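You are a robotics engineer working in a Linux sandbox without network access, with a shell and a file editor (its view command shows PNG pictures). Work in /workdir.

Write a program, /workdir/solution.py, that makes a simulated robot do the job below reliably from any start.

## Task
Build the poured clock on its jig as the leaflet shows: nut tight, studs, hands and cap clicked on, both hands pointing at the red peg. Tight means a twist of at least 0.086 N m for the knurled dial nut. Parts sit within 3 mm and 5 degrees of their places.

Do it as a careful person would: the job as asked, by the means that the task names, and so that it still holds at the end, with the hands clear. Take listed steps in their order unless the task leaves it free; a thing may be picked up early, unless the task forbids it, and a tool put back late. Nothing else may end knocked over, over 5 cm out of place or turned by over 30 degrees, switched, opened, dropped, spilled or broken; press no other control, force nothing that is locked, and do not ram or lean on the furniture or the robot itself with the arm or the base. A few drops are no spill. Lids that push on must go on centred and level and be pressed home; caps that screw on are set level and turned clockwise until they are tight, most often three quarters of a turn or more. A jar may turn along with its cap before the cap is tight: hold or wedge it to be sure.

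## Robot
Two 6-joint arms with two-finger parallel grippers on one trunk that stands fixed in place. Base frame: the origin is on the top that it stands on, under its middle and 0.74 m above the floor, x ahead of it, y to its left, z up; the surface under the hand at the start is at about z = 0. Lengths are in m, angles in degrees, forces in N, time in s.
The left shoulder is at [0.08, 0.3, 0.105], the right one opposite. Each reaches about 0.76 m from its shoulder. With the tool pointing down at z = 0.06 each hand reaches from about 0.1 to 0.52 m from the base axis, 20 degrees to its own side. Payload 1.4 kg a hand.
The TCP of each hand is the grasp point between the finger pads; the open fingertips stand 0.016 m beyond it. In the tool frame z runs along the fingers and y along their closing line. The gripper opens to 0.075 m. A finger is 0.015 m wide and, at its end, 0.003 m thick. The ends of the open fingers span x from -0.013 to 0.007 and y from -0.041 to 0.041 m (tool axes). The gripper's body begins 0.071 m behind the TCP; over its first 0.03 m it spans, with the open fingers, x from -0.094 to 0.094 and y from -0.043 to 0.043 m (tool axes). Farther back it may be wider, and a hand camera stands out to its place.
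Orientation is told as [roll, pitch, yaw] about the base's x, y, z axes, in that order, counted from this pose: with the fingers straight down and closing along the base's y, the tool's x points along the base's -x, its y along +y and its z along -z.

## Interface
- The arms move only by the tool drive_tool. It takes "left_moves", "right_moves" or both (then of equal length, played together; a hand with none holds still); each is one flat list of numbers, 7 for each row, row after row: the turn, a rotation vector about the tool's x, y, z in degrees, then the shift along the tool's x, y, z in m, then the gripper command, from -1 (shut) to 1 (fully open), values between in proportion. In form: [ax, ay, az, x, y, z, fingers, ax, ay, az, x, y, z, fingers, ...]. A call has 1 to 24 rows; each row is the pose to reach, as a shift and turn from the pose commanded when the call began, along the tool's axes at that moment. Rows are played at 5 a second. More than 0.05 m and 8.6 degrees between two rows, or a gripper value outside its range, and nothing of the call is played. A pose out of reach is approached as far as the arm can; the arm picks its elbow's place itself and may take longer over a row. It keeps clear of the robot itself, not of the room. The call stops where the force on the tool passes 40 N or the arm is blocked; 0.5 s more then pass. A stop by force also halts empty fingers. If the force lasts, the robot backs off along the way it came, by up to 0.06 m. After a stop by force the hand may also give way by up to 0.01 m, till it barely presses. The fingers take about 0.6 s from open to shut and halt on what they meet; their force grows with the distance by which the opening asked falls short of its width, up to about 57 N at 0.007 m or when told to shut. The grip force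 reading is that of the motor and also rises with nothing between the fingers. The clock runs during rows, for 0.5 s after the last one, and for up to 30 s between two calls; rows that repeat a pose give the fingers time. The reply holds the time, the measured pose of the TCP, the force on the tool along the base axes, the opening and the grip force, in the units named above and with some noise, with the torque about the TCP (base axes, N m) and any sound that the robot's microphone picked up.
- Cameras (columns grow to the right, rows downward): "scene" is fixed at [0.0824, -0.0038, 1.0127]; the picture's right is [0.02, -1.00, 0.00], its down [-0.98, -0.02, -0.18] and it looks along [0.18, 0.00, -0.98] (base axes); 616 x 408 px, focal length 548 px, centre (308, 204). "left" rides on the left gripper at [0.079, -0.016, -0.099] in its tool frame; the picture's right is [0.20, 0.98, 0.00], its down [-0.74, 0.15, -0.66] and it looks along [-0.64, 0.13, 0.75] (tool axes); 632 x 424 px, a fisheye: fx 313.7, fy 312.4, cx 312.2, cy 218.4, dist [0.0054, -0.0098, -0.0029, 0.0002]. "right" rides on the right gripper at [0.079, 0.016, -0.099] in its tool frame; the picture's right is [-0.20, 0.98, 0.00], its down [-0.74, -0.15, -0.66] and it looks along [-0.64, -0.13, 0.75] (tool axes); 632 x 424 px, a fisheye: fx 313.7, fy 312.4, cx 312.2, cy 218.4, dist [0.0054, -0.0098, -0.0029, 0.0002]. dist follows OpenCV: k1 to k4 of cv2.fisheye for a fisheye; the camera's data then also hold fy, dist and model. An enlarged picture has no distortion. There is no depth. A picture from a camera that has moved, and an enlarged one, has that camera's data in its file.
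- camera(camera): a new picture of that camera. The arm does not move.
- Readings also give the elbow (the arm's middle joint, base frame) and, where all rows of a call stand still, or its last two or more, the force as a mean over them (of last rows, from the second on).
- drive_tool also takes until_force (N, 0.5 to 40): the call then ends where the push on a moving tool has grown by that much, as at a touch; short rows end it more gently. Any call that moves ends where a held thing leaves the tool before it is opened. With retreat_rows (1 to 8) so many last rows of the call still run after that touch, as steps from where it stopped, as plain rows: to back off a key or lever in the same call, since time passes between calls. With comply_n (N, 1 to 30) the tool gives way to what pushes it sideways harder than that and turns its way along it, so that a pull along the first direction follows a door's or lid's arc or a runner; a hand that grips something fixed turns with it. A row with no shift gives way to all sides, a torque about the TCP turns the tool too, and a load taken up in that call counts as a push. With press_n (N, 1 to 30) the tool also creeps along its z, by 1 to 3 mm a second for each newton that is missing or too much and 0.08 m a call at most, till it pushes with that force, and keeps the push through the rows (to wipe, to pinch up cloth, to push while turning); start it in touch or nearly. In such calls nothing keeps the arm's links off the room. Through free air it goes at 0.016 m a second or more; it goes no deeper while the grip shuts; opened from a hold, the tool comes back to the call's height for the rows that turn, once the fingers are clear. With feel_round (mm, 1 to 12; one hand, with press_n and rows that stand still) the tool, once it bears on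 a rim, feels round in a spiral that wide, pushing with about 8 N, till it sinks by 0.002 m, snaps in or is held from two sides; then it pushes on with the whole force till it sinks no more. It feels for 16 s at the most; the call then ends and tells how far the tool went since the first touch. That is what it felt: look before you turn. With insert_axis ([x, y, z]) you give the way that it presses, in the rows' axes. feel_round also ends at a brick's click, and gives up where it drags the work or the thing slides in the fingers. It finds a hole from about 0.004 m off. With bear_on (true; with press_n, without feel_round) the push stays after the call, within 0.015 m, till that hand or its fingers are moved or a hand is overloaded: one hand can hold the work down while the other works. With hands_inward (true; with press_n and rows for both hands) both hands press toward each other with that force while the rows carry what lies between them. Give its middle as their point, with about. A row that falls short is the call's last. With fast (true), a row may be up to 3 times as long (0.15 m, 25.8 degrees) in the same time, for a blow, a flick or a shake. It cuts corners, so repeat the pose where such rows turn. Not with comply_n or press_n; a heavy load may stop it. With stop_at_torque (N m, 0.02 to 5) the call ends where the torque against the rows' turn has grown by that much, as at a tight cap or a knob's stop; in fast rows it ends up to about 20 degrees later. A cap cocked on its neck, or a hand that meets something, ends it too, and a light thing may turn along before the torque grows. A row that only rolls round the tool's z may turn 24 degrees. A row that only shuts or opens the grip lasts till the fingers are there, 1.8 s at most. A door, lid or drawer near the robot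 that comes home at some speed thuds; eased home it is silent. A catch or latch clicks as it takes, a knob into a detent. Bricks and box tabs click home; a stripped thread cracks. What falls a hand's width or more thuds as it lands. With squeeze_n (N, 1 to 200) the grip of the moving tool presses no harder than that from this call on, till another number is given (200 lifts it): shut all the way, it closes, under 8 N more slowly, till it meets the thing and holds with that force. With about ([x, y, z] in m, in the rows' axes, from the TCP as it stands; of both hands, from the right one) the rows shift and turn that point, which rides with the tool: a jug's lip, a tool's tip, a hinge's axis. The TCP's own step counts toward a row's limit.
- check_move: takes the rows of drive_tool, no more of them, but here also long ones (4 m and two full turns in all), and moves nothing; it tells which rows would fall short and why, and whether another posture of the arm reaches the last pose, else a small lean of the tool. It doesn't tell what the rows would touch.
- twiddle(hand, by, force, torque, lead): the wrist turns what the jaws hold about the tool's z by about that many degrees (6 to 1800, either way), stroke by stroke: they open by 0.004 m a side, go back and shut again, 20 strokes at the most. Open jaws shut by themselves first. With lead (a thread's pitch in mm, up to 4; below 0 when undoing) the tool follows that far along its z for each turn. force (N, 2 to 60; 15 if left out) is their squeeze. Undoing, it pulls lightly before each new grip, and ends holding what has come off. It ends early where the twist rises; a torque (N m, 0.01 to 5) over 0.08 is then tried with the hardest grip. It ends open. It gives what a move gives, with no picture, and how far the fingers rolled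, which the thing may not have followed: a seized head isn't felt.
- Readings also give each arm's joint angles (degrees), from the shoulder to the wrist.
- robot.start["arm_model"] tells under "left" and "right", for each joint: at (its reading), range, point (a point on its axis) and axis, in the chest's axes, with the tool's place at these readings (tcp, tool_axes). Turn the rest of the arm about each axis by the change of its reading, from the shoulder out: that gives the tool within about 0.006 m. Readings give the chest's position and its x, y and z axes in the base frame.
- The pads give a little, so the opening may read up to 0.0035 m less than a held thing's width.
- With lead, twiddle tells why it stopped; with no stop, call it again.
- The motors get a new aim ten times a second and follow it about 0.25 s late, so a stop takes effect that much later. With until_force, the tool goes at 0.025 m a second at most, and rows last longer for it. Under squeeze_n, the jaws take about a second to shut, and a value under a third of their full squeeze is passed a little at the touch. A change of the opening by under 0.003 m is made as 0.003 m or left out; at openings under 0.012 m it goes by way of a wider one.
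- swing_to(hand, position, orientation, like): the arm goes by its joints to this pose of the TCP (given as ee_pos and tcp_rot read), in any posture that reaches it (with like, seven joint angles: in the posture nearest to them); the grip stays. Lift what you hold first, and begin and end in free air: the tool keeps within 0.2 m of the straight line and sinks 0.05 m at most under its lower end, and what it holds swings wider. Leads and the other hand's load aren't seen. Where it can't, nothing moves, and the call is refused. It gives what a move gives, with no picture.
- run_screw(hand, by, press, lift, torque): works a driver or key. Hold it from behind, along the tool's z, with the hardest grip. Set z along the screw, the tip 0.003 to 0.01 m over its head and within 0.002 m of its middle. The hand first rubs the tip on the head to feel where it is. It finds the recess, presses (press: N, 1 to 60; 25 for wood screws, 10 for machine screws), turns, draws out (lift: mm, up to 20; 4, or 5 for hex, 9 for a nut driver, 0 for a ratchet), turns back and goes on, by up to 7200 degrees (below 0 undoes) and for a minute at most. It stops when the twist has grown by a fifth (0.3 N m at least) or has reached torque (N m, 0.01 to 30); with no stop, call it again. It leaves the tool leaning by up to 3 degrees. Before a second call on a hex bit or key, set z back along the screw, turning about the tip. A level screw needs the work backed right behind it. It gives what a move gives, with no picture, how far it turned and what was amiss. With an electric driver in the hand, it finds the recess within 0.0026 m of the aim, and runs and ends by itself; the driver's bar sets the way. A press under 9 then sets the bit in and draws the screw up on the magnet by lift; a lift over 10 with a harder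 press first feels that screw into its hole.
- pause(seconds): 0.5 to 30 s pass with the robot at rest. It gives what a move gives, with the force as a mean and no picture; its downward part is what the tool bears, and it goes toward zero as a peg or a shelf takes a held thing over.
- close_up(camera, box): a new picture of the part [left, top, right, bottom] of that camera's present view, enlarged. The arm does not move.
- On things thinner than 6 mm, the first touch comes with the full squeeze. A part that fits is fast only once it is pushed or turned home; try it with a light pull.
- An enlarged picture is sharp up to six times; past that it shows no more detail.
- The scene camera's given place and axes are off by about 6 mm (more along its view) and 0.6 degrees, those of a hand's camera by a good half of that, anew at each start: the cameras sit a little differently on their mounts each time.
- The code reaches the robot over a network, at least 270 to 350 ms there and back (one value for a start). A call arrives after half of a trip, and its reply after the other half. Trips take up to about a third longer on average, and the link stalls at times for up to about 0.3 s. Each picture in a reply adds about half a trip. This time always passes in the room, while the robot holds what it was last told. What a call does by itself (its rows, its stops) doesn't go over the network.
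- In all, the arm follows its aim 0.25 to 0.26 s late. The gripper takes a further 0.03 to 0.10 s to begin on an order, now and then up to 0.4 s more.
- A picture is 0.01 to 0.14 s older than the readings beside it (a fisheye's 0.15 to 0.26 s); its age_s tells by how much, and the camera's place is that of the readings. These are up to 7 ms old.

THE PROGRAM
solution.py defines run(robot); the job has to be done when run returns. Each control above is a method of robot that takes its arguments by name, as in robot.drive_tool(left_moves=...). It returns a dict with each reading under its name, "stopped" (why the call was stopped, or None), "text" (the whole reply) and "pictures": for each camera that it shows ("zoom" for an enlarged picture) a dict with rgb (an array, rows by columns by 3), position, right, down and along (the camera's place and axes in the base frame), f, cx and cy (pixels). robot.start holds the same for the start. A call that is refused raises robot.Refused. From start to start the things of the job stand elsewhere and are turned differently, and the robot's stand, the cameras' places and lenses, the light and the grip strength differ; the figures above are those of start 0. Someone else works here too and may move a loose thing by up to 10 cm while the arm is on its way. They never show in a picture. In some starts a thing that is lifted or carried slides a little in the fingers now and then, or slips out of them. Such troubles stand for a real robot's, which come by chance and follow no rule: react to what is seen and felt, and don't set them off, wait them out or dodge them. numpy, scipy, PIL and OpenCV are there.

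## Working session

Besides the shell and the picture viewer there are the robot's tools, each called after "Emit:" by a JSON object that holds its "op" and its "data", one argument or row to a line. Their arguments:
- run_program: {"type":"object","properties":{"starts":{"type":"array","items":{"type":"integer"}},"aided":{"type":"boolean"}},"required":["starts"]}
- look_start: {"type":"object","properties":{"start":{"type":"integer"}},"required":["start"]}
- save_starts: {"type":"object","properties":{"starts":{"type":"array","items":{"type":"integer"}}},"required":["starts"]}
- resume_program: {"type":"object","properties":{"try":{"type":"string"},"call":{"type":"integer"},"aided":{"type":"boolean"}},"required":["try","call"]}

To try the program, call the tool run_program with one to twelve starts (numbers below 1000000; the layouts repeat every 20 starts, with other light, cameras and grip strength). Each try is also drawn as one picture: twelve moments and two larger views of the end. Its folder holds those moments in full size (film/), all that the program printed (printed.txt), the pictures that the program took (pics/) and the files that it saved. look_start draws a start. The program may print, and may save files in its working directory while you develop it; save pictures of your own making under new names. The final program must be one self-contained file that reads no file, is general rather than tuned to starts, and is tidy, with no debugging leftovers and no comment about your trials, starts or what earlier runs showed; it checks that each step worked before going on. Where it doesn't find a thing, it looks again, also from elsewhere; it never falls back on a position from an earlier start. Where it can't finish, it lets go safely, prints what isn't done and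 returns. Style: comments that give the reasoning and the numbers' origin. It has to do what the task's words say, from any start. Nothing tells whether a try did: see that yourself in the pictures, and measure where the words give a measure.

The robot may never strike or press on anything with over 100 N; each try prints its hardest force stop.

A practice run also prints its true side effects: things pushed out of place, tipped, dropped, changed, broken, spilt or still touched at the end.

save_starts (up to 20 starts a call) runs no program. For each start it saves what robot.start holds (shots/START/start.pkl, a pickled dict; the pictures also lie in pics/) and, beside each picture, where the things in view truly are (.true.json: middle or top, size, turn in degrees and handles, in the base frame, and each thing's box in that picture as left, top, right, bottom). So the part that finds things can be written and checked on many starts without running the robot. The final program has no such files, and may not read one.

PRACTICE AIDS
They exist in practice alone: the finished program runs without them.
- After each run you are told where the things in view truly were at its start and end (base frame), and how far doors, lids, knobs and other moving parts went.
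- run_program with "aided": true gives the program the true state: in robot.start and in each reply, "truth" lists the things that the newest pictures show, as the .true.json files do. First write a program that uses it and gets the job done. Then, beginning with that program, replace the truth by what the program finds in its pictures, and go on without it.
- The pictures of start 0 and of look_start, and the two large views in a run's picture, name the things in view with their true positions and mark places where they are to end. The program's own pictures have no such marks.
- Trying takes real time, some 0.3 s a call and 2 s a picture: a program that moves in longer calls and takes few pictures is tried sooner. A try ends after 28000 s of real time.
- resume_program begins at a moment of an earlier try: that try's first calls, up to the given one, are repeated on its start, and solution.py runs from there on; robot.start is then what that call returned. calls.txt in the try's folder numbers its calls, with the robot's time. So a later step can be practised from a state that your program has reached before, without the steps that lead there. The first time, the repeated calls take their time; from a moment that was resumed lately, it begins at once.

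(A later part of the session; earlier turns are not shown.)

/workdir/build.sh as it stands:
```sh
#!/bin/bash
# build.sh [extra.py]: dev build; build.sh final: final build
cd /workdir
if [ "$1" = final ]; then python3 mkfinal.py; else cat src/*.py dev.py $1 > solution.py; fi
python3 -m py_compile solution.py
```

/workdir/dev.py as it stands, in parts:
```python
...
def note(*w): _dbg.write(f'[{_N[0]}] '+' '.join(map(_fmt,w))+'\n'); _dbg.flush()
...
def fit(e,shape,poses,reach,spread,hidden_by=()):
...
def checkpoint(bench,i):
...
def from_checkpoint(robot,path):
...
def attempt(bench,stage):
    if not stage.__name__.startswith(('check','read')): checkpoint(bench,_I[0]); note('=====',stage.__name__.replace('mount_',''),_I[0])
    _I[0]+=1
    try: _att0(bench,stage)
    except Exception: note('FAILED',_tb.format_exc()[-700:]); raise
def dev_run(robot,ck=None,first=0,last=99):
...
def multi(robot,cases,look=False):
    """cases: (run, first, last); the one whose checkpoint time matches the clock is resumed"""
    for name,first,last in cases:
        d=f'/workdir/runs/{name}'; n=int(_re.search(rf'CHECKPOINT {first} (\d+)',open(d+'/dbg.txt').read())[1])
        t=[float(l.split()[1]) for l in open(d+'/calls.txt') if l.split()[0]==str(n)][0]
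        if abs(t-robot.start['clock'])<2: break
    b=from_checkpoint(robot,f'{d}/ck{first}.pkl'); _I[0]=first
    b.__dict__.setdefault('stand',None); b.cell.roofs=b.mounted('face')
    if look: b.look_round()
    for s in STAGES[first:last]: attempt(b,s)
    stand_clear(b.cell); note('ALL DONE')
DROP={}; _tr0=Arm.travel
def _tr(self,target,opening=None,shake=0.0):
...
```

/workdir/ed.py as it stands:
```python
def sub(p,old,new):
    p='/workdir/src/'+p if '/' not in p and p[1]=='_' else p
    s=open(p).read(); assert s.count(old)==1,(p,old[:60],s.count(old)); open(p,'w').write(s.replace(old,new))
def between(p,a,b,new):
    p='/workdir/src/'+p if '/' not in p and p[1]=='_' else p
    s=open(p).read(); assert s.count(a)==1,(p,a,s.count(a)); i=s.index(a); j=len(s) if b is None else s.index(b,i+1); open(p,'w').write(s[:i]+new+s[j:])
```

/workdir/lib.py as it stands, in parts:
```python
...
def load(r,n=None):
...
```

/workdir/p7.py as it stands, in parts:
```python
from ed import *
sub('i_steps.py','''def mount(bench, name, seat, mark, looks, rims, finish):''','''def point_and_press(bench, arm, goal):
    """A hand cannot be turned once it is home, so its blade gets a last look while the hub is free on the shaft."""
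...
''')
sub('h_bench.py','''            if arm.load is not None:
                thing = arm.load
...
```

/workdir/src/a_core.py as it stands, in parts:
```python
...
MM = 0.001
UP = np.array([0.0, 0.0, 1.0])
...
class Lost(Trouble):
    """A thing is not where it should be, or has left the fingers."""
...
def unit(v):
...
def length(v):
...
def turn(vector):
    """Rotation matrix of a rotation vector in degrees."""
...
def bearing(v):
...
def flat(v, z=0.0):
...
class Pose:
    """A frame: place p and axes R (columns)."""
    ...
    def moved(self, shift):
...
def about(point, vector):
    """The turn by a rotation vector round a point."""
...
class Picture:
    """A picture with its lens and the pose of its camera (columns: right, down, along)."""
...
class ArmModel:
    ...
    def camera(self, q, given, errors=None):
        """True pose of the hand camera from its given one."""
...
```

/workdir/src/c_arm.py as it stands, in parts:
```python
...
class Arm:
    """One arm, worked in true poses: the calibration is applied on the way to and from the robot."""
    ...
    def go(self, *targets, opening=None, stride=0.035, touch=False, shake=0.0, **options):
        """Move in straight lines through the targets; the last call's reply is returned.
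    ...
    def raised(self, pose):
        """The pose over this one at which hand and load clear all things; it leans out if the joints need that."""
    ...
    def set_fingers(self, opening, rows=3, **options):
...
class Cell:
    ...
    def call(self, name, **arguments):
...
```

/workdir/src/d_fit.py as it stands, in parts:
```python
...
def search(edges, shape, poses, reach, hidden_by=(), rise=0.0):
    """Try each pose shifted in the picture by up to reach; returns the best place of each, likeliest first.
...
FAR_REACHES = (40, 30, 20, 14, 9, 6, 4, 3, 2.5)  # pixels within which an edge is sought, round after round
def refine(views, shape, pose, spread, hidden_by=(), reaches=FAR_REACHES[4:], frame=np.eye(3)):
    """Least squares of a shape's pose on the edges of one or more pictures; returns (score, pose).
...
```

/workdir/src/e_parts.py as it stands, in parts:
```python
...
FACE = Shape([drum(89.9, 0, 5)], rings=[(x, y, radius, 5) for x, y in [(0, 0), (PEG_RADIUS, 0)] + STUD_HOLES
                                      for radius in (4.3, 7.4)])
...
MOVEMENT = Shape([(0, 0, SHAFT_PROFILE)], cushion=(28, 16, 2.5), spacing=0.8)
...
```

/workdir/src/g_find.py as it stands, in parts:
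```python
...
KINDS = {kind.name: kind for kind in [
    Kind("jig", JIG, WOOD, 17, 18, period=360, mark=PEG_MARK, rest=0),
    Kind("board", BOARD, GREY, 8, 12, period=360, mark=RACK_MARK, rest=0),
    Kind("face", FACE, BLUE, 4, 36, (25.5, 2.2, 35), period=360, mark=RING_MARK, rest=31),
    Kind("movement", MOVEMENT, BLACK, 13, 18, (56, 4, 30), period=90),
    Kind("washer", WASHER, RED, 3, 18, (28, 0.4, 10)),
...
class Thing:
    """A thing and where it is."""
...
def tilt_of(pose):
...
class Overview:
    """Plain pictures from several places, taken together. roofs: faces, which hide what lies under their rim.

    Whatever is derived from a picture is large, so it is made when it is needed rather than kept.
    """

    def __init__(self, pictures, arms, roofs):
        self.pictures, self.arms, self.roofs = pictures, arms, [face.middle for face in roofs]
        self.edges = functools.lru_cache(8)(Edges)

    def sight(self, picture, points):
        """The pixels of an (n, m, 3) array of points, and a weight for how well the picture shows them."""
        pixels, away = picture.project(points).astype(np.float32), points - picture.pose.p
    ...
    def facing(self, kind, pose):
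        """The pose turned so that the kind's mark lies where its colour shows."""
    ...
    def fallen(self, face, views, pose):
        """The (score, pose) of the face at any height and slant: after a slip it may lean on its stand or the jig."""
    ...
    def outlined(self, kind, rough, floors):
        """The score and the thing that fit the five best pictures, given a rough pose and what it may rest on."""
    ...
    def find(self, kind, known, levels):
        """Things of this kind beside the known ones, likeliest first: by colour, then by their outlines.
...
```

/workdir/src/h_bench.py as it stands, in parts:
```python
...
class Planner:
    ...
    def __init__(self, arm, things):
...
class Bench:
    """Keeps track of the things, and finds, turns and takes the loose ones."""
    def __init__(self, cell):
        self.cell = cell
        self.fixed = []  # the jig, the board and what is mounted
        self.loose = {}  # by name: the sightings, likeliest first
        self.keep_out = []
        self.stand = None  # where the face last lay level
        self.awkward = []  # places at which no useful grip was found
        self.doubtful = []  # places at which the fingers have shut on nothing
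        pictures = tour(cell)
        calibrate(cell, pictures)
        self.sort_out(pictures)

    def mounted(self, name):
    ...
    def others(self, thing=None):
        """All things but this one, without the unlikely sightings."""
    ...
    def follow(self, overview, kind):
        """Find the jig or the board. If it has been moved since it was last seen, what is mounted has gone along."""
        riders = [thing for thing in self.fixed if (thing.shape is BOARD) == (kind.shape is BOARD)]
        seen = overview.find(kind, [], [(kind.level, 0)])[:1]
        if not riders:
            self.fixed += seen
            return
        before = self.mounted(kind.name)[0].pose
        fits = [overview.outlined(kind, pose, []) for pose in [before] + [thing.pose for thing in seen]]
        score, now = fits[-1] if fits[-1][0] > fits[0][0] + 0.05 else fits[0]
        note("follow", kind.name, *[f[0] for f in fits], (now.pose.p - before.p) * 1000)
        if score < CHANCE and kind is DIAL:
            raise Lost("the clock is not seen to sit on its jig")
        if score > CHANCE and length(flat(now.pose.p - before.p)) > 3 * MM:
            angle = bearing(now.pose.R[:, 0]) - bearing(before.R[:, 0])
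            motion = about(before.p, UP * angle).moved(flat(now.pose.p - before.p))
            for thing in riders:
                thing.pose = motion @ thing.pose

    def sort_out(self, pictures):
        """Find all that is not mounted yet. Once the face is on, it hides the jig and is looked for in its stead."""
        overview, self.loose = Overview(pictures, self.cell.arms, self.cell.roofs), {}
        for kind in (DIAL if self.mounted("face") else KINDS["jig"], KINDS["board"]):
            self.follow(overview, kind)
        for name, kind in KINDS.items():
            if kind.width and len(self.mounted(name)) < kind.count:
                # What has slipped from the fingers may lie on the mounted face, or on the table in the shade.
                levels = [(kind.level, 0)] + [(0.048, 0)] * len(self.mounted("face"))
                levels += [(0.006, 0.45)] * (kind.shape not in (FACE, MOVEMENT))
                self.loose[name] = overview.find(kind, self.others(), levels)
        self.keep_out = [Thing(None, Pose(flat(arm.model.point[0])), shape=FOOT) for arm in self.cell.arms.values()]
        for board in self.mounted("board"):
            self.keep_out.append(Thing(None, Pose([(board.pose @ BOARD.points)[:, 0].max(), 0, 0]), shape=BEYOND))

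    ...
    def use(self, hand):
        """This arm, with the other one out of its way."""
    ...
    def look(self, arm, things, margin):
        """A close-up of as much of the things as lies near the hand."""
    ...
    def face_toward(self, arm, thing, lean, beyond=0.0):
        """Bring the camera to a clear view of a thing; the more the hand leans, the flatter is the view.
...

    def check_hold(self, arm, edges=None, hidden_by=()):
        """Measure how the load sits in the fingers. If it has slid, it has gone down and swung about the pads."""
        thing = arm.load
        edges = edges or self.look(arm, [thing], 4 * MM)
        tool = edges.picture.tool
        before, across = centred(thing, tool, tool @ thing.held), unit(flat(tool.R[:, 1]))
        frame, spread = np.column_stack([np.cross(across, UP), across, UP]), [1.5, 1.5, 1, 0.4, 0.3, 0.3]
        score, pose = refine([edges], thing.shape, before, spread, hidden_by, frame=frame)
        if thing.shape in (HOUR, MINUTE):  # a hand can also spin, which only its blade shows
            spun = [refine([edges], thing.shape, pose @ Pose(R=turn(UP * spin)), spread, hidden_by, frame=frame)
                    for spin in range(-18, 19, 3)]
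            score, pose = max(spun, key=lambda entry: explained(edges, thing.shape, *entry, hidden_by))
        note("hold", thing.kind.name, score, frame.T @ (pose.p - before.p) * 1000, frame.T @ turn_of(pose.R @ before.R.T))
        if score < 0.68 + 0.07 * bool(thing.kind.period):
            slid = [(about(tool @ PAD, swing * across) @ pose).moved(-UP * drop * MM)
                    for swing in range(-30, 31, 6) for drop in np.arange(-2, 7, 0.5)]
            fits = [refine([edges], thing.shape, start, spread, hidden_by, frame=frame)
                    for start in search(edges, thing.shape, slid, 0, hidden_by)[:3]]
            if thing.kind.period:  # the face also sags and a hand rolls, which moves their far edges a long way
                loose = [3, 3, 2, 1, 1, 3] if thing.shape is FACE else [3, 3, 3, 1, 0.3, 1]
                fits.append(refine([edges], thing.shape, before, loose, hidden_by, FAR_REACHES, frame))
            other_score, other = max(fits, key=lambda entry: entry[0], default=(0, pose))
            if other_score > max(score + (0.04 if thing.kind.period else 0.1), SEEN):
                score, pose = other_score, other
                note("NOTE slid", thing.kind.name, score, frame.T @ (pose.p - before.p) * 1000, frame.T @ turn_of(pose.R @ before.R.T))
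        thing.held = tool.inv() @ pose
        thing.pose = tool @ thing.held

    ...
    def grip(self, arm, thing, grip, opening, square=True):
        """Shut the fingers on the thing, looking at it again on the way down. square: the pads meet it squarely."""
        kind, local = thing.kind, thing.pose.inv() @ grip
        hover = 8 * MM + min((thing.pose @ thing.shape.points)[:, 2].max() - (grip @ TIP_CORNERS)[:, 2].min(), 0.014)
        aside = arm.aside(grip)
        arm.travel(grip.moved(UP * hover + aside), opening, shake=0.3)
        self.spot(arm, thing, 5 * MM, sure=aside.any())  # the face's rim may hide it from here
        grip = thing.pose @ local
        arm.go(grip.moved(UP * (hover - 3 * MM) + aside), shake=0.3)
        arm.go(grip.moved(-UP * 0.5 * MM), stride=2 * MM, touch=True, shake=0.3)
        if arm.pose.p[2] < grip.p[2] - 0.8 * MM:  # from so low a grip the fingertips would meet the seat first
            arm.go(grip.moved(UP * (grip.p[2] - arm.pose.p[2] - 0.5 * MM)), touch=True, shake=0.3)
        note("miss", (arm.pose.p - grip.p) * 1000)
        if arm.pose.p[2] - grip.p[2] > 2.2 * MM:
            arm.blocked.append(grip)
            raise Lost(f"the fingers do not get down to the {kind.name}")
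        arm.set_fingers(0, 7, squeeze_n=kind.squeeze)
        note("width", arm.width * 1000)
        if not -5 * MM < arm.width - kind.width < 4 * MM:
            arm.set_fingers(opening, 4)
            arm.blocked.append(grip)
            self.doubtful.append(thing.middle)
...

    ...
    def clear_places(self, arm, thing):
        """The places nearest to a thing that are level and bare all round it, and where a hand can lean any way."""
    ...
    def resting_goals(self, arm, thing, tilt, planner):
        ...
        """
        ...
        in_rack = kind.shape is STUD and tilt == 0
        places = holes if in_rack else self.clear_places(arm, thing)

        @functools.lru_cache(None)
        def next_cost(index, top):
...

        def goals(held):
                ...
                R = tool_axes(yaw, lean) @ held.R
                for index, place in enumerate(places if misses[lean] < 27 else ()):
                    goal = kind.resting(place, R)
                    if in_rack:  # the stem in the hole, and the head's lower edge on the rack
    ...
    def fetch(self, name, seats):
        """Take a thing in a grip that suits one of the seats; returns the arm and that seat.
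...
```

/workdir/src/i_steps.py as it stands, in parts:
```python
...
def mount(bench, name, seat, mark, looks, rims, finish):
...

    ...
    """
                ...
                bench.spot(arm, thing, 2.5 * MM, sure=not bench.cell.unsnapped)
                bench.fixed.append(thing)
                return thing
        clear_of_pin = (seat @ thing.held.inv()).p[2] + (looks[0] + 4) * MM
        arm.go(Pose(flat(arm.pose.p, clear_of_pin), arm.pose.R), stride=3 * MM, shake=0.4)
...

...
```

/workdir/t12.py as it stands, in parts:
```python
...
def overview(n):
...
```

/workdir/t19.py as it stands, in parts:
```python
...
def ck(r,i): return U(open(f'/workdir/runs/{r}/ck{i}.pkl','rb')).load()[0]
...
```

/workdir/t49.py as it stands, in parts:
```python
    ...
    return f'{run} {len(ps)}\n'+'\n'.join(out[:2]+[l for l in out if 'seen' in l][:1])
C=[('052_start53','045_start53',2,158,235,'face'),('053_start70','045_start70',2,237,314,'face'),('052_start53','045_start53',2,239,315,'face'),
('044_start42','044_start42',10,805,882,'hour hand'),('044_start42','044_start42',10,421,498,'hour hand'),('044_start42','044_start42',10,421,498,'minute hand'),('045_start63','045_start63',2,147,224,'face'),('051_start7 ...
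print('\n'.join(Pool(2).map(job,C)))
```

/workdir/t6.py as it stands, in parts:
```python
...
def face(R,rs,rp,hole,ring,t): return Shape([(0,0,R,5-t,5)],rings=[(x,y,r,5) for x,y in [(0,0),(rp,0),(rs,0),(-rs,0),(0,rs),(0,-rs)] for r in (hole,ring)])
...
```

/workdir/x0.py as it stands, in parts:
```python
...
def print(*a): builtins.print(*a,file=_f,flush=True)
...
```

```bash
cd /workdir && grep -v "seen \(stud\|cap\|nut\|hour\|minute\|washer\|face\|board\)\|free face" runs/062_start76/dbg.txt | cut -c1-140 | head -50
```

```text
[158]   seen jig 0.90 [261.3  47.4   0. ] -0.21 0.00
[158] follow jig 0.45 0.45 [-0.4 -0.2  0. ]
[158] follow board 0.68 0.68 [ 0.4 -0.1  0. ]
[158]   seen movement 0.41 [ 69.  302.3   4.3] 2.47 6.89
[158]   seen movement 0.36 [297.9  41.7  12.9] 31.10 4.43
[158] CHECKPOINT 50 158
[158] CHECKPOINT 0 158
[158] ===== movement 0
[161] spot movement 0.20 [293.1  49.4  13.2] 4.40 [-4.7  7.6  0.3]
[239]   seen jig 0.97 [261.8  47.4   0. ] -0.19 0.00
[239] follow jig 0.50 0.50 [ 0.1 -0.2  0. ]
[239] follow board 0.67 0.67 [ 0.3 -0.3  0. ]
[239]   seen movement 0.41 [ 76.5 298.7   3.4] 69.68 3.19
[239]   seen movement 0.40 [298.9  41.8  12.9] 29.81 5.24
[242] spot movement 0.23 [294.6  49.   12.9] 6.78 [-4.3  7.2 -0. ]
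[320]   seen jig 0.96 [261.8  47.6   0. ] -0.12 0.00
[320] follow jig 0.50 0.50 [ 0. -0.  0.]
[320] follow board 0.67 0.67 [-0.1  0.4  0. ]
[320]   seen movement 0.40 [ 70.8 301.7   6. ] 0.81 5.56
[320]   seen movement 0.40 [297.4  42.3  12.7] 30.30 4.52
[323] spot movement 0.23 [292.1  51.1  13. ] 4.01 [-5.3  8.8  0.4]
[401]   seen jig 0.96 [261.5  47.4   0. ] -0.24 0.00
[401] follow jig 0.50 0.50 [-0.3 -0.3  0. ]
[401] follow board 0.68 0.68 [ 0.  -0.1  0. ]
[401]   seen movement 0.41 [ 73.2 298.7   0.5] 68.35 5.83
[401]   seen movement 0.37 [299.3  41.2  18. ] 30.08 0.00
[401] FAILED ement", jig.pose.moved(UP * 18 * MM), as_mark(jig), [12], [4], lay)
    ~~~~~^^^^^^^^^^^^^^^^^^^^^^^^^^^^^^^^^^^^^^^^^^^^^^^^^^^^^^^^^^^^^^^^^^^^^^^^^^^^^^^
  File "solution.py", line 1957, in mount
    arm, seat = bench.fetch(name, [seat @ Pose(R=turn(UP * yaw)) for yaw in range(0, 360, KINDS[name].period or 15)])
                ~~~~~~~~~~~^^^^^^^^^^^^^^^^^^^^^^^^^^^^^^^^^^^^^^^^^^^^^^^^^^^^^^^^^^^^^^^^^^^^^^^^^^^^^^^^^^^^^^^^^^
  File "solution.py", line 1819, in fetch
    arm, thing = self.locate(name)
                 ~~~~~~~~~~~^^^^^^
  File "solution.py", line 1655, in locate
    raise Trouble(f"the {name} is nowhere to be seen")
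<run_path>.Trouble: the movement is nowhere to be seen

[401] TROUBLE the movement is nowhere to be seen
[401] CHECKPOINT 99 401
```

```bash
cd /workdir && grep -l "" runs/*/dbg.txt | wc -l; grep "LOST.*not in the fingers" runs/*/dbg.txt | cut -c1-100; grep "left the tool" runs/*/calls.log | sed 's/rows=.*-> p=/ p=/' | cut -c1-110; cat t19.py | head -20; sed -n 178,240p src/g_find.py
```

```text
101
runs/029_start7/dbg.txt:[115] LOST the washer is not in the fingers
runs/029_start9/dbg.txt:[608] LOST the stud is not in the fingers
runs/033_start4/dbg.txt:[388] LOST the stud is not in the fingers
runs/033_start7/dbg.txt:[334] LOST the stud is not in the fingers
runs/035_start16/dbg.txt:[360] LOST the stud is not in the fingers
runs/035_start4/dbg.txt:[356] LOST the stud is not in the fingers
runs/035_start4/dbg.txt:[757] LOST the stud is not in the fingers
runs/039_start33/dbg.txt:[388] LOST the stud is not in the fingers
runs/044_start42/dbg.txt:[420] LOST the stud is not in the fingers
runs/044_start42/dbg.txt:[516] LOST the stud is not in the fingers
runs/044_start42/dbg.txt:[612] LOST the stud is not in the fingers
runs/044_start42/dbg.txt:[708] LOST the stud is not in the fingers
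runs/044_start42/dbg.txt:[804] LOST the stud is not in the fingers
runs/045_start61/dbg.txt:[96] LOST the movement is not in the fingers
runs/010_start6/calls.log:35 drive_tool {} r  p=[313.26  -0.4   77.03] z=[  6.74  13.27 -55.33] F=[0.1 0.2 2.7
runs/010_start6/calls.log:37 drive_tool {} r  p=[319.78   7.16  52.67] z=[  7.99  15.09 -54.7 ] F=[-0.6  0.  -
runs/029_start7/calls.log:115 drive_tool {} r  p=[ 288.6 -189.7  103.7] z=[ 14.6   5.4 -55.1] F=[ 0.  -0.1 -0.
runs/029_start9/calls.log:608 drive_tool {} r  p=[306.2 -58.4 110.4] z=[ 17.6  18.9 -51.2] F=[1.5 2.2 0.5] T=[
runs/033_start4/calls.log:388 drive_tool {} r  p=[ 237.3 -203.5  105.7] z=[ -1.4  27.4 -50.3] F=[-2.1  1.3 -0.
runs/033_start7/calls.log:334 drive_tool {} r  p=[ 256.4 -152.2  107.8] z=[ 12.6   9.1 -55.2] F=[-1.8 -1.5 -1.
runs/035_start16/calls.log:360 drive_tool {} r  p=[ 236.5 -102.3  110.1] z=[ 15.8   3.6 -55. ] F=[-0.4 -0.3 -0
runs/035_start4/calls.log:356 drive_tool {} r  p=[240.3  23.7 107.9] z=[ 14.3  10.2 -54.5] F=[-0.1 -0.6 -0.4] 
runs/035_start4/calls.log:757 drive_tool {} r  p=[ 197.8 -177.1   43.8] z=[ -8.2 -29.3 -48.5] F=[-0.9  0.   1.
runs/039_start33/calls.log:388 drive_tool {} r  p=[264.8 -50.4 110.9] z=[ 11.3  10.5 -55.2] F=[-0.6  0.2  0.6]
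runs/044_start42/calls.log:420 drive_tool {} r  p=[ 243.2 -160.5  110.3] z=[ 11.4  11.2 -55. ] F=[0.3 0.4 0.2]
runs/044_start42/calls.log:516 drive_tool {} r  p=[ 257.4 -149.7  111.1] z=[ 12.8   7.6 -55.3] F=[ 0.7 -1.  -0
runs/044_start42/calls.log:612 drive_tool {} r  p=[ 247.7 -163.6   82.3] z=[ 13.2   7.5 -55.2] F=[-0.5 -0.4 -3
runs/044_start42/calls.log:708 drive_tool {} r  p=[ 259.3 -157.5  111. ] z=[ 12.9   7.8 -55.3] F=[ 0.3 -0.3 -0
runs/044_start42/calls.log:804 drive_tool {} r  p=[ 281.9 -134.4  111.4] z=[ 11.5   7.2 -55.7] F=[ 0.1 -0.8 -0
runs/045_start61/calls.log:96 drive_tool {} r  p=[311.6 -55.2  52.1] z=[  0.2  15.8 -55.1] F=[-0.2  0.4 -0.7] 
from lib import *
import lib,sys,re,io
np.set_printoptions(precision=2,suppress=True)
class U(pickle.Unpickler):
    def find_class(s,m,n): return getattr(lib,n) if hasattr(lib,n) and 'numpy' not in m else super().find_class(m,n)
    def persistent_load(s,p): return getattr(lib,p[1]) if p[0]=='g' else KINDS[p[1]] if p[0]=='k' else None
def ck(r,i): return U(open(f'/workdir/runs/{r}/ck{i}.pkl','rb')).load()[0]
if __name__=='__main__':
  for r in sys.argv[1:]:
    b=ck(r,0)
    for h in HANDS:
        arm=b.cell.arms[h]; rows=[]
        for f in sorted(glob.glob(f'runs/{r}/pk/*.pkl')):
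            d=pickle.load(open(f,'rb')); n=int(f[-8:-4])
            if d['hand']!=h: continue
            p=Picture(d['data']); tool=Pose(*d['tool'])
            if n<=72: read=ArmModel.correction(arm.model,d['q'],ERROR_MEAN).inv()@tool if n<=68 else None
            else: read=arm.model.correction(d['q']).inv()@tool@arm.fix.inv()
            if read is None: continue
            rows.append((read,p.given,arm.model.chain(d['q'])[2]))
    def facing(self, kind, pose):
        """The pose turned so that the kind's mark lies where its colour shows."""
        colour, points = kind.mark
        turns = np.arange(0, 360, 2 if kind.shape is FACE else 180)
        poses = [pose @ Pose(R=turn(UP * yaw)) for yaw in turns]
        marks = np.array([turned @ (np.array(points) * MM) for turned in poses])
        return poses[self.votes(marks, colour).mean(1).argmax()]

    def fallen(self, face, views, pose):
        """The (score, pose) of the face at any height and slant: after a slip it may lean on its stand or the jig."""
        for _ in range(3):
            pose = self.facing(face, refine(views, FACE, pose, [8, 8, 3, 8, 8, 8], reaches=FAR_REACHES)[1])
        return refine(views, FACE, pose, [3] * 6)

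    def outlined(self, kind, rough, floors):
        """The score and the thing that fit the five best pictures, given a rough pose and what it may rest on."""
        weights = np.ravel([self.sight(picture, rough.p[None, None])[1] for picture in self.pictures])
        views = [self.edges(self.pictures[i]) for i in np.argsort(-weights)[:5] if weights[i] > 0]
        heights = floors_at(kind, rough.p, floors)
        guesses = [(pose, z) for z in heights for pose in upright_poses(kind, flat(rough.p, z), rough.R, floors)]
        slant = 4 * (kind.shape is MOVEMENT)  # it is wide enough to lean on the board's edge, by about 9 degrees
        if slant and len(heights) > 1:
            guesses += [(kind.resting(flat(rough.p, heights[0]), turn(9 * heading(way)) @ rough.R), heights[0])
                        for way in range(0, 360, 45)]
        spread = [slant, slant, 5 * bool(kind.period), 5, 5, 0.3 + slant]
        score, pose, z = max(((*refine(views, kind.shape, pose, spread), z) for pose, z in guesses), key=lambda f: f[0])
        if kind is KINDS["face"]:
            free_score, free = self.fallen(kind, views, pose)
            note("   free", kind.name, score, free_score, free.p * 1000, bearing(free.R[:, 0]), tilt_of(free))
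            if free_score > max(score + 0.12, 0.45):
                return free_score, Thing(kind, free, z)
        if tilt_of(pose) < 3:
            pose = Pose(pose.p, turn(UP * bearing(pose.R[:, 0])))
            pose = pose.moved(UP * (min((guess.p[2] for guess, _ in guesses), key=lambda h: abs(h - pose.p[2])) - pose.p[2]))
        return score, Thing(kind, pose, z)

    def find(self, kind, known, levels):
        """Things of this kind beside the known ones, likeliest first: by colour, then by their outlines.

        levels: the (height, shade) at which to search.
        """
        found = []
        for level in levels:
            for contrast, rough in self.candidates(kind, *level):
                if kind.mark:
                    rough = self.facing(kind, Pose(flat(rough.p, kind.rest * MM), rough.R))
                score, thing = self.outlined(kind, rough, [other for other in known if other.kind.rest is not None])
                found.append((score + contrast, thing))
        things = []
        for score, thing in sorted(found, key=lambda entry: -entry[0]):
            alike = [other for other in known + things if other.kind.colour is kind.colour]
            cut = thing.pose @ (UP * kind.cut)
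            column = np.array([flat(cut, z) for z in np.arange(max(cut[2] - 3 * MM, 2 * MM), cut[2] + 0.02, 2 * MM)])
            if score > 0.35 and gaps(column, alike).min() > MM:
                things.append(thing)
                note("  seen", kind.name, score, thing.pose.p * 1000, bearing(thing.pose.R[:, 0]), tilt_of(thing.pose))
        return things


class Posture:
    """Fits a part that can tumble to a steep and a flat close-up. A verdict is (evidence, both scores, pose)."""

    def __init__(self, thing, views, hidden_by):
```

```bash
cd /workdir && python3 - <<'E'
from ed import *
between('g_find.py','    def fallen(self, face, views, pose):','    def outlined(self','''    def fallen(self, kind, views, pose):
        """The (score, pose) at any height and slant: after a slip a part may lean on whatever it has met."""
        reaches = FAR_REACHES if kind.shape is FACE else FAR_REACHES[3:]
        for _ in range(3):
            pose = refine(views, kind.shape, pose, [8, 8, 3, 8, 8, 8], reaches=reaches)[1]
            pose = self.facing(kind, pose) if kind.mark else pose
        return refine(views, kind.shape, pose, [3] * 6)

''')
between('g_find.py','''        score, pose, z = max(((*refine(views, kind.shape, pose, spread), z)''','''        if tilt_of(pose) < 3:''','''        fits = sorted(((*refine(views, kind.shape, pose, spread), z) for pose, z in guesses), key=lambda entry: -entry[0])
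        score, pose, z = fits[0]
        if kind in self.astray and not kind.tilts:
            free_score, free = max((self.fallen(kind, views, start) for _, start, _ in fits[:3]), key=lambda entry: entry[0])
            note("   free", kind.name, score, free_score, free.p * 1000, bearing(free.R[:, 0]), tilt_of(free))
            if free_score > max(score + 0.12, 0.45):
                return free_score, Thing(kind, free, z)
''')
sub('g_find.py','''    """Plain pictures from several places, taken together. roofs: faces, which hide what lies under their rim.

''','''    """Plain pictures from several places, taken together.

    roofs: faces, which hide what lies under their rim; astray: the kinds of which one may have fallen.
''')
sub('g_find.py','''    def __init__(self, pictures, arms, roofs):
        self.pictures, self.arms, self.roofs = pictures, arms, [face.middle for face in roofs]
''','''    def __init__(self, pictures, arms, roofs, astray):
        self.pictures, self.arms, self.roofs, self.astray = pictures, arms, [face.middle for face in roofs], astray
''')
sub('g_find.py','''    def find(self, kind, known, levels):''','''    def find(self, kind, known, floors, levels):''')
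sub('g_find.py','''self.outlined(kind, rough, [other for other in known if other.kind.rest is not None])''','''self.outlined(kind, rough, floors)''')
sub('h_bench.py','''overview.find(kind, [], [(kind.level, 0)])''','''overview.find(kind, [], [], [(kind.level, 0)])''')
sub('h_bench.py','''Overview(pictures, self.cell.arms, self.cell.roofs), {}''','''Overview(pictures, self.cell.arms, self.cell.roofs, self.astray), {}''')
between('h_bench.py','''                # What has slipped from the fingers may lie on the mounted face''','''        self.keep_out = [Thing(None''','''                # What has slipped from the fingers may lie on the clock, or on the table in the shade.
                levels = [(kind.level, 0)] + [(0.048 if self.mounted("face") else 0.037, 0)] * (kind in self.astray)
                levels += [(0.006, 0.45)] * (kind.shape not in (FACE, MOVEMENT))
                floors = [other for other in self.others() if other.kind.rest is not None] + self.mounted("movement")
                self.loose[name] = overview.find(kind, self.others(), floors, levels)
''')
sub('h_bench.py','''        self.keep_out = []
''','''        self.keep_out = []
        self.astray = set()  # the kinds of which one has been gripped but is not on its seat
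''')
sub('h_bench.py','''        arm.set_fingers(0, 7, squeeze_n=kind.squeeze)
''','''        self.astray.add(kind)
        arm.set_fingers(0, 7, squeeze_n=kind.squeeze)
''')
sub('h_bench.py','''    def check_hold(self, arm''','''    def look_at_seat(self, kind, seat, top):
        """A part that slips over its seat may drop onto its pin, up to top above the seat: too high for a survey."""
        arm, thing = self.use("right"), Thing(kind, seat.moved(UP * top / 2))
        self.face_toward(arm, thing, 20)
        edges = self.look(arm, [thing], top / 2)
        poses = [about(seat.p, UP * yaw) @ seat.moved(UP * z) for z in np.arange(0, top, MM)
                 for yaw in (range(-42, 43, 3) if kind.period else [0])]
        slant = 3 * (not kind.tilts)
        score, thing.pose = fit(edges, kind.shape, poses, 2 * MM, [slant, slant, 3, 1, 1, 1], self.fixed)
        note("at seat", kind.name, score, (thing.pose.p - seat.p) * 1000, tilt_of(thing.pose))
        if score > 0.5:
            thing.floor = (thing.pose @ kind.shape.points)[:, 2].min()
            elsewhere = [other for other in self.loose[kind.name] if length(flat(other.pose.p - seat.p)) > kind.width]
            self.loose[kind.name] = [thing] + elsewhere

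    def check_hold(self, arm''')
sub('i_steps.py','''    arm, seat = bench.fetch(name, [seat @ Pose(R=turn(UP * yaw)) for yaw in range(0, 360, KINDS[name].period or 15)])
''','''    kind = KINDS[name]
    if kind in bench.astray and kind.shape not in (MOVEMENT, FACE):
        bench.look_at_seat(kind, seat, (looks[0] - 4) * MM)
    arm, seat = bench.fetch(name, [seat @ Pose(R=turn(UP * yaw)) for yaw in range(0, 360, kind.period or 15)])
''')
sub('i_steps.py','''                bench.fixed.append(thing)
''','''                bench.fixed.append(thing)
                bench.astray.discard(kind)
''')
E
cat > t30.py <<'E'
from t19 import *
import time
def survey(run,i,name,astray=True):
    b=ck(run,i); n=int(re.search(rf'CHECKPOINT {i} (\d+)',open(f'/workdir/runs/{run}/dbg.txt').read())[1])
    return b,[load(run,k) for k in sorted(int(os.path.basename(f)[:4]) for f in glob.glob(f'runs/{run}/pk/*.pkl')) if k<=n][-26:]
if __name__=='__main__':
    b,pics=survey('062_start76',50,'movement')
    k=KINDS['movement']; ov=Overview(pics,b.cell.arms,[],{k}); t=time.time()
    ov.find(k,b.fixed,b.fixed,[(k.level,0),(0.037,0)]); print(time.time()-t)
E
python3 t30.py
```

```text
   free movement 0.10 0.42 [284.1   45.7   30.91] 29.90 17.31
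   free movement 0.19 0.25 [ 68.49 298.44  12.4 ] 0.57 44.21
   free movement 0.13 0.28 [  76.18 -290.72   11.21] 24.79 21.48
   free movement 0.08 0.25 [ 68.53 282.16  12.22] 1.20 39.97
   free movement 0.62 0.62 [284.44  45.03  26.73] 30.03 1.23
  seen movement 1.20 [284.39  45.11  26.  ] 29.91 0.00
  seen movement 0.41 [ 68.99 302.27   4.27] 2.47 6.89
5.964428186416626
```

```bash
cd /workdir && python3 - <<'E'
from ed import *
sub('g_find.py','''reaches = FAR_REACHES if kind.shape is FACE else FAR_REACHES[3:]''','''reaches = FAR_REACHES if kind.shape in (FACE, MOVEMENT) else FAR_REACHES[3:]''')
s=open('dev.py').read()
s=s[:s.index("DROP={};")]+'''DROP={}; _tr0=Arm.travel; _SEAT=[0]
import sys as _sys
def _tr(self,target,opening=None,shake=0.0):
    """DROP[name]: (dx,dy,low) mm from the seat; low: dropped at the first look's height and at rest"""
    name=self.load and self.load.kind.name
    if DROP.get(name) and _sys._getframe(1).f_code.co_name=='mount':
        dx,dy,low=DROP[name].pop(0); t=target.moved(np.array([dx,dy,0])*MM); way=unit(flat(t.p-self.pose.p)+[0,1e-3,0])
        if low: _tr0(self,t,None,0.3); w=self.width; self.load=None; self.set_fingers(w+0.008,4)
        else:
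            t=self.raised(t); _tr0(self,t.moved(-way*0.035)); self.load=None; self.go(t.moved(way*0.02),stride=0.012,opening=self.width+0.008)
        note('DROPPED',name,dx,dy,low); _WHO[0]=name; raise Lost('dropped')
    return _tr0(self,target,opening,shake)
Arm.travel=_tr
_WHO=[None]; _so0=Bench.sort_out
def _so(self,pics):
    if _WHO[0]:
        t=self.cell.robot.camera(camera='scene').get('truth') or []
        for x in t:
            if _WHO[0].split()[0] in str(x.get('name','')).replace('hour stud','stud').replace('face board',''): note('TRUTH',{k:v for k,v in x.items() if k!='box'})
        checkpoint(self,1000+_N[0])
    _so0(self,pics)
Bench.sort_out=_so
'''
s=s.replace("b.__dict__.setdefault('stand',None);","b.__dict__.setdefault('stand',None); b.__dict__.setdefault('astray',set());")
open('dev.py','w').write(s)
E
cat > x.py <<'E'
def run(robot):
    DROP.update({'movement':[(20,-75,0),(45,-45,0),(0,-30,0),(30,-105,0),(8,-8,1),(-40,-20,0),(70,10,0)]})
    try: multi(robot,[('057_start76',0,1)])
    except Trouble as t: note('TROUBLE',t)
E
./build.sh x.py; cat > dr.sh <<'E'
#!/bin/bash
# dr.sh run name: the log of a drop test
grep -v "follow\|CHECKPOINT\|\] miss\|\] width\|\] hold\|line up\|\] sink\|stroke" /workdir/runs/$1*/dbg.txt | awk -v n="$2" '!(/  seen |  free /) || index($0,n)' | awk '!/  free /|| $(NF>0?(index($0,"hand")?6:5):1)>0.4' | cut -c1-${W:-150}
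E
chmod +x dr.sh; python3 -c "
import json,glob
print(json.load(open(glob.glob('shots/6/pics/*scene.true.json')[0]))[:2] if isinstance(json.load(open(glob.glob('shots/6/pics/*scene.true.json')[0])),list) else str(json.load(open(glob.glob('shots/6/pics/*scene.true.json')[0])))[:600])"
```

```text
{'time_s': 0.0, 'things': [{'name': 'clock jig', 'centre': [0.312, -0.003, 0.023], 'size': [0.15, 0.18, 0.046], 'yaw': -90.0, 'tilt': 0, 'foot_top_z': [0.0, 0.046], 'box': [269, 189, 386, 248]}, {'name': 'clock movement', 'centre': [0.369, -0.418, 0.027], 'size': [0.056, 0.056, 0.054], 'yaw': -15.0, 'tilt': 0, 'foot_top_z': [0.0, 0.055], 'box': [428, 340, 486, 395]}, {'name': 'rubber washer', 'centre': [0.307, -0.253, 0.018], 'size': [0.028, 0.028, 0.004], 'yaw': -90.0, 'tilt': 0, 'foot_top_z': [0.016, 0.02], 'box': [353, 285, 374, 299]}, {'name': 'poured clock face', 'centre': [0.308, 0.227, 
```

Emit:
{"op": "resume_program", "data": {
  "try": "057_start76",
  "call": 80,
  "aided": true
}}

```text
start 76: the program ran to its end; ended at 1569 s after 438 calls; force stops 0; side effects: none; picture: runs/063_start76/film.png
truly, at the start (base frame, m): clock jig middle [0.262, 0.047, 0.023], turned -90.0 degrees; clock movement middle [0.328, -0.11, 0.036], turned 161.0 degrees; rubber washer middle [0.264, -0.204, 0.018], turned -92.0 degrees; poured clock face middle [0.235, 0.306, 0.034], turned -97.0 degrees; knurled dial nut middle [0.205, -0.287, 0.013], turned -92.0 degrees; hour stud middle [0.248, -0.111, 0.016], turned 135.0 degrees; hour stud middle [0.232, -0.151, 0.016], turned 82.0 degrees; hour stud middle [0.204, -0.191, 0.02], turned -92.0 degrees; hour stud middle [0.196, -0.263, 0.016], turned 179.0 degrees; short hour hand middle [0.348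, -0.208, 0.02], turned -92.0 degrees; long minute hand middle [0.332, -0.262, 0.02], turned -92.0 degrees; centre cap middle [0.267, -0.278, 0.014], turned 25.0 degrees; pair of blue shorts middle [0.533, -0.384, 0.034], its own corners (two of the hem, then the upper outer ends) [[0.579, -0.394, 0.001], [0.57, -0.265, 0.001], [0.466, -0.266, 0.006], [0.44, -0.414, 0.002]], the middle of its top edge [0.513, -0.308, 0.001], 18% lying open; clock parts board middle [0.284, -0.205, 0.011], turned -92.0 degrees; clock face board middle [0.235, 0.306, 0.016], turned -97.0 degrees; purple t-shirt middle [0.518, 0.447, 0.035], its own corners (two of the hem, then the upper outer ends) [[0.599, 0.442, 0.002], [0.523, 0.424, 0.001], [0.502, 0.545, 0.001], [0.579, 0.374, 0.003]], the middle of its top edge [0.426, 0.5, 0.002], 17% lying open
truly, at the end (base frame, m): clock jig middle [0.262, 0.047, 0.023], turned -90.0 degrees; clock movement middle [0.364, -0.07, 0.021], turned -75.0 degrees; rubber washer middle [0.264, -0.204, 0.018], turned -92.0 degrees; poured clock face middle [0.235, 0.306, 0.034], turned -97.0 degrees; knurled dial nut middle [0.205, -0.287, 0.013], turned -92.0 degrees; hour stud middle [0.248, -0.111, 0.016], turned 135.0 degrees; hour stud middle [0.232, -0.151, 0.016], turned 82.0 degrees; hour stud middle [0.204, -0.191, 0.02], turned -92.0 degrees; hour stud middle [0.196, -0.263, 0.016], turned 179.0 degrees; short hour hand middle [0.348, -0.208, 0.02], turned -92.0 degrees; long minute hand middle [0.332, -0.262, 0.02], turned -92.0 degrees; centre cap middle [0.267, -0.278, 0.014], turned 25.0 degrees; clock face board middle [0.235, 0.306, 0.016], turned -97.0 degrees; clock parts board middle [0.284, -0.205, 0.011], turned -92.0 degrees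; purple t-shirt middle [0.518, 0.447, 0.035], its own corners (two of the hem, then the upper outer ends) [[0.599, 0.442, 0.002], [0.523, 0.424, 0.001], [0.502, 0.545, 0.001], [0.579, 0.374, 0.003]], the middle of its top edge [0.426, 0.5, 0.002], 17% lying open; pair of blue shorts middle [0.533, -0.384, 0.034], its own corners (two of the hem, then the upper outer ends) [[0.579, -0.394, 0.001], [0.57, -0.265, 0.001], [0.466, -0.266, 0.006], [0.44, -0.414, 0.002]], the middle of its top edge [0.513, -0.308, 0.001], 18% lying open
```

```bash
cd /workdir && ./dr.sh 063 movement | grep -v "seen movement 0\.[34]"
```

```text
[80] ===== movement 0
[83] spot movement 0.88 [ 327.8 -109.2    9. ] 0.00 [0.4 0.3 0. ]
[85] plan movement 0.73 (327,-112,30 y71 l16) 68.00 (262,45,39 y90 l16)
[88] spot movement 0.89 [ 327.  -108.9    9. ] 0.00 [-0.8  0.4 -0. ]
[92] spot movement 0.75 [ 327. -108.    9.] 0.00 [0.4 0.8 0. ]
[96] DROPPED movement 20 -75 0
[96] LOST dropped
[174] TRUTH {'name': 'clock movement', 'centre': [0.301, -0.053, 0.032], 'size': [0.056, 0.056, 0.054], 'yaw': 180.0, 'tilt': 11, 'foot_top_z': [0.0, 
[174]    free movement 0.69 0.70 [299.2 -57.2   6.8] -0.36 10.40
[174]    free movement 0.65 0.69 [299.2 -57.2   6.8] 89.78 10.38
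[174]    free movement 0.01 0.66 [299.5 -57.5   6.2] 89.83 10.54
[174]   seen movement 1.26 [299.2 -56.9   7. ] -0.19 9.66
[177] spot movement 0.84 [300.  -57.6   5.2] 11.28 [ 0.8 -0.7 -1.8]
[179] plan movement 0.83 (300,-56,26 y90 l5) 68.00 (262,45,39 y90 l16)
[182] spot movement 0.85 [299.7 -57.8   5.4] 11.50 [-0.4 -0.1  0.2]
[186] spot movement 0.81 [299.6 -57.6   5.2] 11.70 [ 0.   0.1 -0.1]
[190] DROPPED movement 45 -45 0
[190] LOST dropped
[268] TRUTH {'name': 'clock movement', 'centre': [0.364, -0.07, 0.021], 'size': [0.056, 0.056, 0.054], 'yaw': -75.0, 'tilt': 114, 'foot_top_z': [-0.01
[268]   seen movement 0.51 [361.8 -64.1   5.5] 17.15 9.28
[271] spot movement 0.13 [361.5 -65.8   5. ] 10.05 [-0.3 -1.8 -0.5]
[350] TRUTH {'name': 'clock movement', 'centre': [0.364, -0.07, 0.021], 'size': [0.056, 0.056, 0.054], 'yaw': -75.0, 'tilt': 114, 'foot_top_z': [-0.01
[350]   seen movement 0.50 [363.5 -61.    5. ] 23.72 6.99
[353] spot movement 0.06 [364.6 -60.5   5. ] 6.96 [1.  0.5 0. ]
[432] TRUTH {'name': 'clock movement', 'centre': [0.364, -0.07, 0.021], 'size': [0.056, 0.056, 0.054], 'yaw': -75.0, 'tilt': 114, 'foot_top_z': [-0.01
[432]   seen movement 0.50 [ 72.5 298.    7.2] 79.34 8.93
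[435] spot movement 0.14 [361.3 -65.7   3.5] 7.37 [-1.7 -3.8 -0.6]
[513] TRUTH {'name': 'clock movement', 'centre': [0.364, -0.07, 0.021], 'size': [0.056, 0.056, 0.054], 'yaw': -75.0, 'tilt': 114, 'foot_top_z': [-0.01
[513]   seen movement 0.50 [361.6 -63.6   5.9] 16.35 9.28
[513] FAILED nt(bench, "movement", jig.pose.moved(UP * 18 * MM), as_mark(jig), [12], [4], lay)
    ~~~~~^^^^^^^^^^^^^^^^^^^^^^^^^^^^^^^^^^^^^^^^^^^^^^^^^^^^^^^^^^^^^^^^^^^^^^^^^^^^^^^
  File "solution.py", line 1982, in mount
    arm, seat = bench.fetch(name, [seat @ Pose(R=turn(UP * yaw)) for yaw in range(0, 360, kind.period or 15)])
                ~~~~~~~~~~~^^^^^^^^^^^^^^^^^^^^^^^^^^^^^^^^^^^^^^^^^^^^^^^^^^^^^^^^^^^^^^^^^^^^^^^^^^^^^^^^^^^
  File "solution.py", line 1841, in fetch
    arm, thing = self.locate(name)
                 ~~~~~~~~~~~^^^^^^
  File "solution.py", line 1661, in locate
    raise Trouble(f"the {name} is nowhere to be seen")
<run_path>.Trouble: the movement is nowhere to be seen

[513] TROUBLE the movement is nowhere to be seen
```

```bash
cd /workdir && python3 - <<'E'
from ed import *
between('g_find.py','    def fallen(self, kind, views, pose):','    def outlined(self','''    def fallen(self, kind, views, pose):
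        """The (score, pose) at any height and slant: after a slip a part may lean on whatever it has met."""
        reaches = FAR_REACHES if kind.shape in (FACE, MOVEMENT) else FAR_REACHES[3:]
        for _ in range(3):
            pose = refine(views, kind.shape, pose, [8, 8, 3, 8, 8, 8], reaches=reaches)[1]
            pose = self.facing(kind, pose) if kind.mark else pose
        return refine(views, kind.shape, pose, [3] * 6)

    @staticmethod
    def tumbled(views, place):
        """The likeliest poses of a movement that has come to rest on a side, or on an edge and its shaft's tip."""
        fits = []
        for yaw, tilt in itertools.product(range(0, 360, 20), (90, 120)):
            R = turn(UP * yaw) @ turn([0, tilt, 0])
            pose = Pose(place + 0.028 * UP - 0.008 * R[:, 2], R)  # the middle of the box is 28 mm over the place
            fits.append(refine(views, MOVEMENT, pose, [6, 6, 8, 8, 8, 5], reaches=FAR_REACHES[1:6]))
        return [pose for _, pose in sorted(fits, key=lambda entry: -entry[0])[:3]]

''')
sub('g_find.py','''            free_score, free = max((self.fallen(kind, views, start) for _, start, _ in fits[:3]), key=lambda entry: entry[0])
''','''            starts = [start for _, start, _ in fits[:3]]
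            if kind.shape is MOVEMENT and score < 0.55:
                starts += self.tumbled(views, flat(rough.p, heights[0]))
            free_score, free = max((self.fallen(kind, views, start) for start in starts), key=lambda entry: entry[0])
''')
sub('h_bench.py','''                for index, place in enumerate(places if misses[lean] < 27 else ()):
''','''                for index, place in enumerate(places if misses[lean] < steepest else ()):
''')
sub('h_bench.py','''        places = holes if in_rack else self.clear_places(arm, thing)
''','''        places = holes if in_rack else self.clear_places(arm, thing)
        steepest = 50 if kind.shape is MOVEMENT else 27  # from up to so many degrees it tips back into place
''')
E
cat > t31.py <<'E'
from t30 import *
b,pics=survey('063_start76',1268,'movement')
k=KINDS['movement']; ov=Overview(pics,b.cell.arms,[],{k}); t=time.time()
th=ov.find(k,b.fixed,b.fixed,[(k.level,0),(0.037,0)]); print(time.time()-t)
for r in ['045_start70','045_start61','045_start67','045_start63','045_start53','045_start69','044_start40','044_start42','044_start56','044_start47','044_start64']:
    b=ck(r,0); m=b.loose['movement'][0]
    print(r,[len(b.clear_places(a,m)) for a in b.cell.arms.values()],end='; ')
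E
python3 t31.py
```

```text
   free movement 0.20 0.79 [356.33 -46.79  31.46] 103.94 114.09
   free movement 0.18 0.35 [ 81.09 291.38  26.92] -121.44 123.49
   free movement 0.13 0.30 [  82.01 -290.4    27.49] -10.19 115.50
   free movement 0.08 0.76 [356.14 -46.78  31.6 ] 105.06 113.99
   free movement 0.09 0.79 [356.32 -46.79  31.47] 103.90 114.09
   free movement 0.22 0.34 [ 80.98 289.96  26.4 ] -125.90 120.50
   free movement -0.06 0.37 [  86.03 -343.99   33.14] 135.60 114.16
   free movement 0.07 0.79 [356.26 -46.81  31.55] 104.08 114.12
  seen movement 1.12 [356.32 -46.79  31.47] 103.90 114.09
  seen movement 0.41 [ 71.21 296.22   4.9 ] 86.91 6.33
88.25326418876648
045_start70 [9, 10]; 045_start61 [3, 10]; 045_start67 [2, 10]; 045_start63 [8, 10]; 045_start53 [8, 10]; 045_start69 [9, 10]; 044_start40 [10, 10]; 044_start42 [7, 10]; 044_start56 [10, 10]; 044_start47 [2, 10]; 044_start64 [10, 10]; 
```

```bash
cd /workdir && sed -n '268,271p' runs/063_start76/calls.txt; cat > x.py <<'E'
def run(robot):
    DROP.update({'movement':[(0,-30,0),(30,-105,0),(8,-8,1),(-40,-20,0),(70,10,0),(40,-60,0)]})
    b=from_checkpoint(robot,'/workdir/runs/063_start76/ck1268.pkl')
    b.sort_out([_load('063_start76',n) for n in range(191,269) if _os.path.exists(f'/workdir/runs/063_start76/pk/{n:04d}.pkl')])
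    try: attempt(b,mount_movement)
    except Trouble as t: note('TROUBLE',t)
E
cat >> dev.py <<'E'
def _load(r,n):
    d=_pk.load(open(f'/workdir/runs/{r}/pk/{n:04d}.pkl','rb')); p=Picture(d['data']); p.pose=Pose(*d['pose']); p.tool=Pose(*d['tool'])
    p.hand=d['hand']; p.q=d['q']; p.opening=d['width']; return p
E
python3 - <<'E'
s=open('/workdir/dev.py').read()
s=s.replace("""        t=self.cell.robot.camera(camera='scene').get('truth') or []""","""        t=self.cell.call('camera',camera='scene').get('truth') or []""")
s=s.replace("note('TRUTH',{k:v for k,v in x.items() if k!='box'})","note('TRUTH',x['name'],x['centre'],x['yaw'],'tilt',x['tilt'])")
s=s.replace("_tb.format_exc()[-700:]","_tb.format_exc()[-130:]")
open('/workdir/dev.py','w').write(s)
E
./build.sh x.py
```

```text
268 777.8 s camera
269 782.5 s drive_tool
270 782.9 s camera
271 813.5 s check_move
```

Emit:
{"op": "resume_program", "data": {
  "try": "063_start76",
  "call": 270,
  "aided": true
}}

```text
start 76: the program ran to its end; ended at 819 s after 3 calls; force stops 0; side effects: none; picture: runs/064_start76/film.png
truly, at the start (base frame, m): clock jig middle [0.262, 0.047, 0.023], turned -90.0 degrees; clock movement middle [0.328, -0.11, 0.036], turned 161.0 degrees; rubber washer middle [0.264, -0.204, 0.018], turned -92.0 degrees; poured clock face middle [0.235, 0.306, 0.034], turned -97.0 degrees; knurled dial nut middle [0.205, -0.287, 0.013], turned -92.0 degrees; hour stud middle [0.248, -0.111, 0.016], turned 135.0 degrees; hour stud middle [0.232, -0.151, 0.016], turned 82.0 degrees; hour stud middle [0.204, -0.191, 0.02], turned -92.0 degrees; hour stud middle [0.196, -0.263, 0.016], turned 179.0 degrees; short hour hand middle [0.348, -0.208, 0.02], turned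 -92.0 degrees; long minute hand middle [0.332, -0.262, 0.02], turned -92.0 degrees; centre cap middle [0.267, -0.278, 0.014], turned 25.0 degrees; pair of blue shorts middle [0.533, -0.384, 0.034], its own corners (two of the hem, then the upper outer ends) [[0.579, -0.394, 0.001], [0.57, -0.265, 0.001], [0.466, -0.266, 0.006], [0.44, -0.414, 0.002]], the middle of its top edge [0.513, -0.308, 0.001], 18% lying open; clock parts board middle [0.284, -0.205, 0.011], turned -92.0 degrees; clock face board middle [0.235, 0.306, 0.016], turned -97.0 degrees; purple t-shirt middle [0.518, 0.447, 0.035], its own corners (two of the hem, then the upper outer ends) [[0.599, 0.442, 0.002], [0.523, 0.424, 0.001], [0.502, 0.545, 0.001], [0.579, 0.374, 0.003]], the middle of its top edge [0.426, 0.5, 0.002], 17% lying open
truly, at the end (base frame, m): clock jig middle [0.262, 0.047, 0.023], turned -90.0 degrees; clock movement middle [0.364, -0.07, 0.021], turned -75.0 degrees; rubber washer middle [0.264, -0.204, 0.018], turned -92.0 degrees; poured clock face middle [0.235, 0.306, 0.034], turned -97.0 degrees; knurled dial nut middle [0.205, -0.287, 0.013], turned -92.0 degrees; hour stud middle [0.248, -0.111, 0.016], turned 135.0 degrees; hour stud middle [0.232, -0.151, 0.016], turned 82.0 degrees; hour stud middle [0.204, -0.191, 0.02], turned -92.0 degrees; hour stud middle [0.196, -0.263, 0.016], turned 179.0 degrees; short hour hand middle [0.348, -0.208, 0.02], turned -92.0 degrees; long minute hand middle [0.332, -0.262, 0.02], turned -92.0 degrees; clock face board middle [0.235, 0.306, 0.016], turned -97.0 degrees; clock parts board middle [0.284, -0.205, 0.011], turned -92.0 degrees; clock leaflet middle [0.542, 0.082, 0.133], turned -82.0 degrees; purple t-shirt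 middle [0.518, 0.447, 0.035], its own corners (two of the hem, then the upper outer ends) [[0.599, 0.442, 0.002], [0.523, 0.424, 0.001], [0.502, 0.545, 0.001], [0.579, 0.374, 0.003]], the middle of its top edge [0.426, 0.5, 0.002], 17% lying open; pair of blue shorts middle [0.533, -0.384, 0.034], its own corners (two of the hem, then the upper outer ends) [[0.579, -0.394, 0.001], [0.57, -0.265, 0.001], [0.466, -0.266, 0.006], [0.44, -0.414, 0.002]], the middle of its top edge [0.513, -0.308, 0.001], 18% lying open
```

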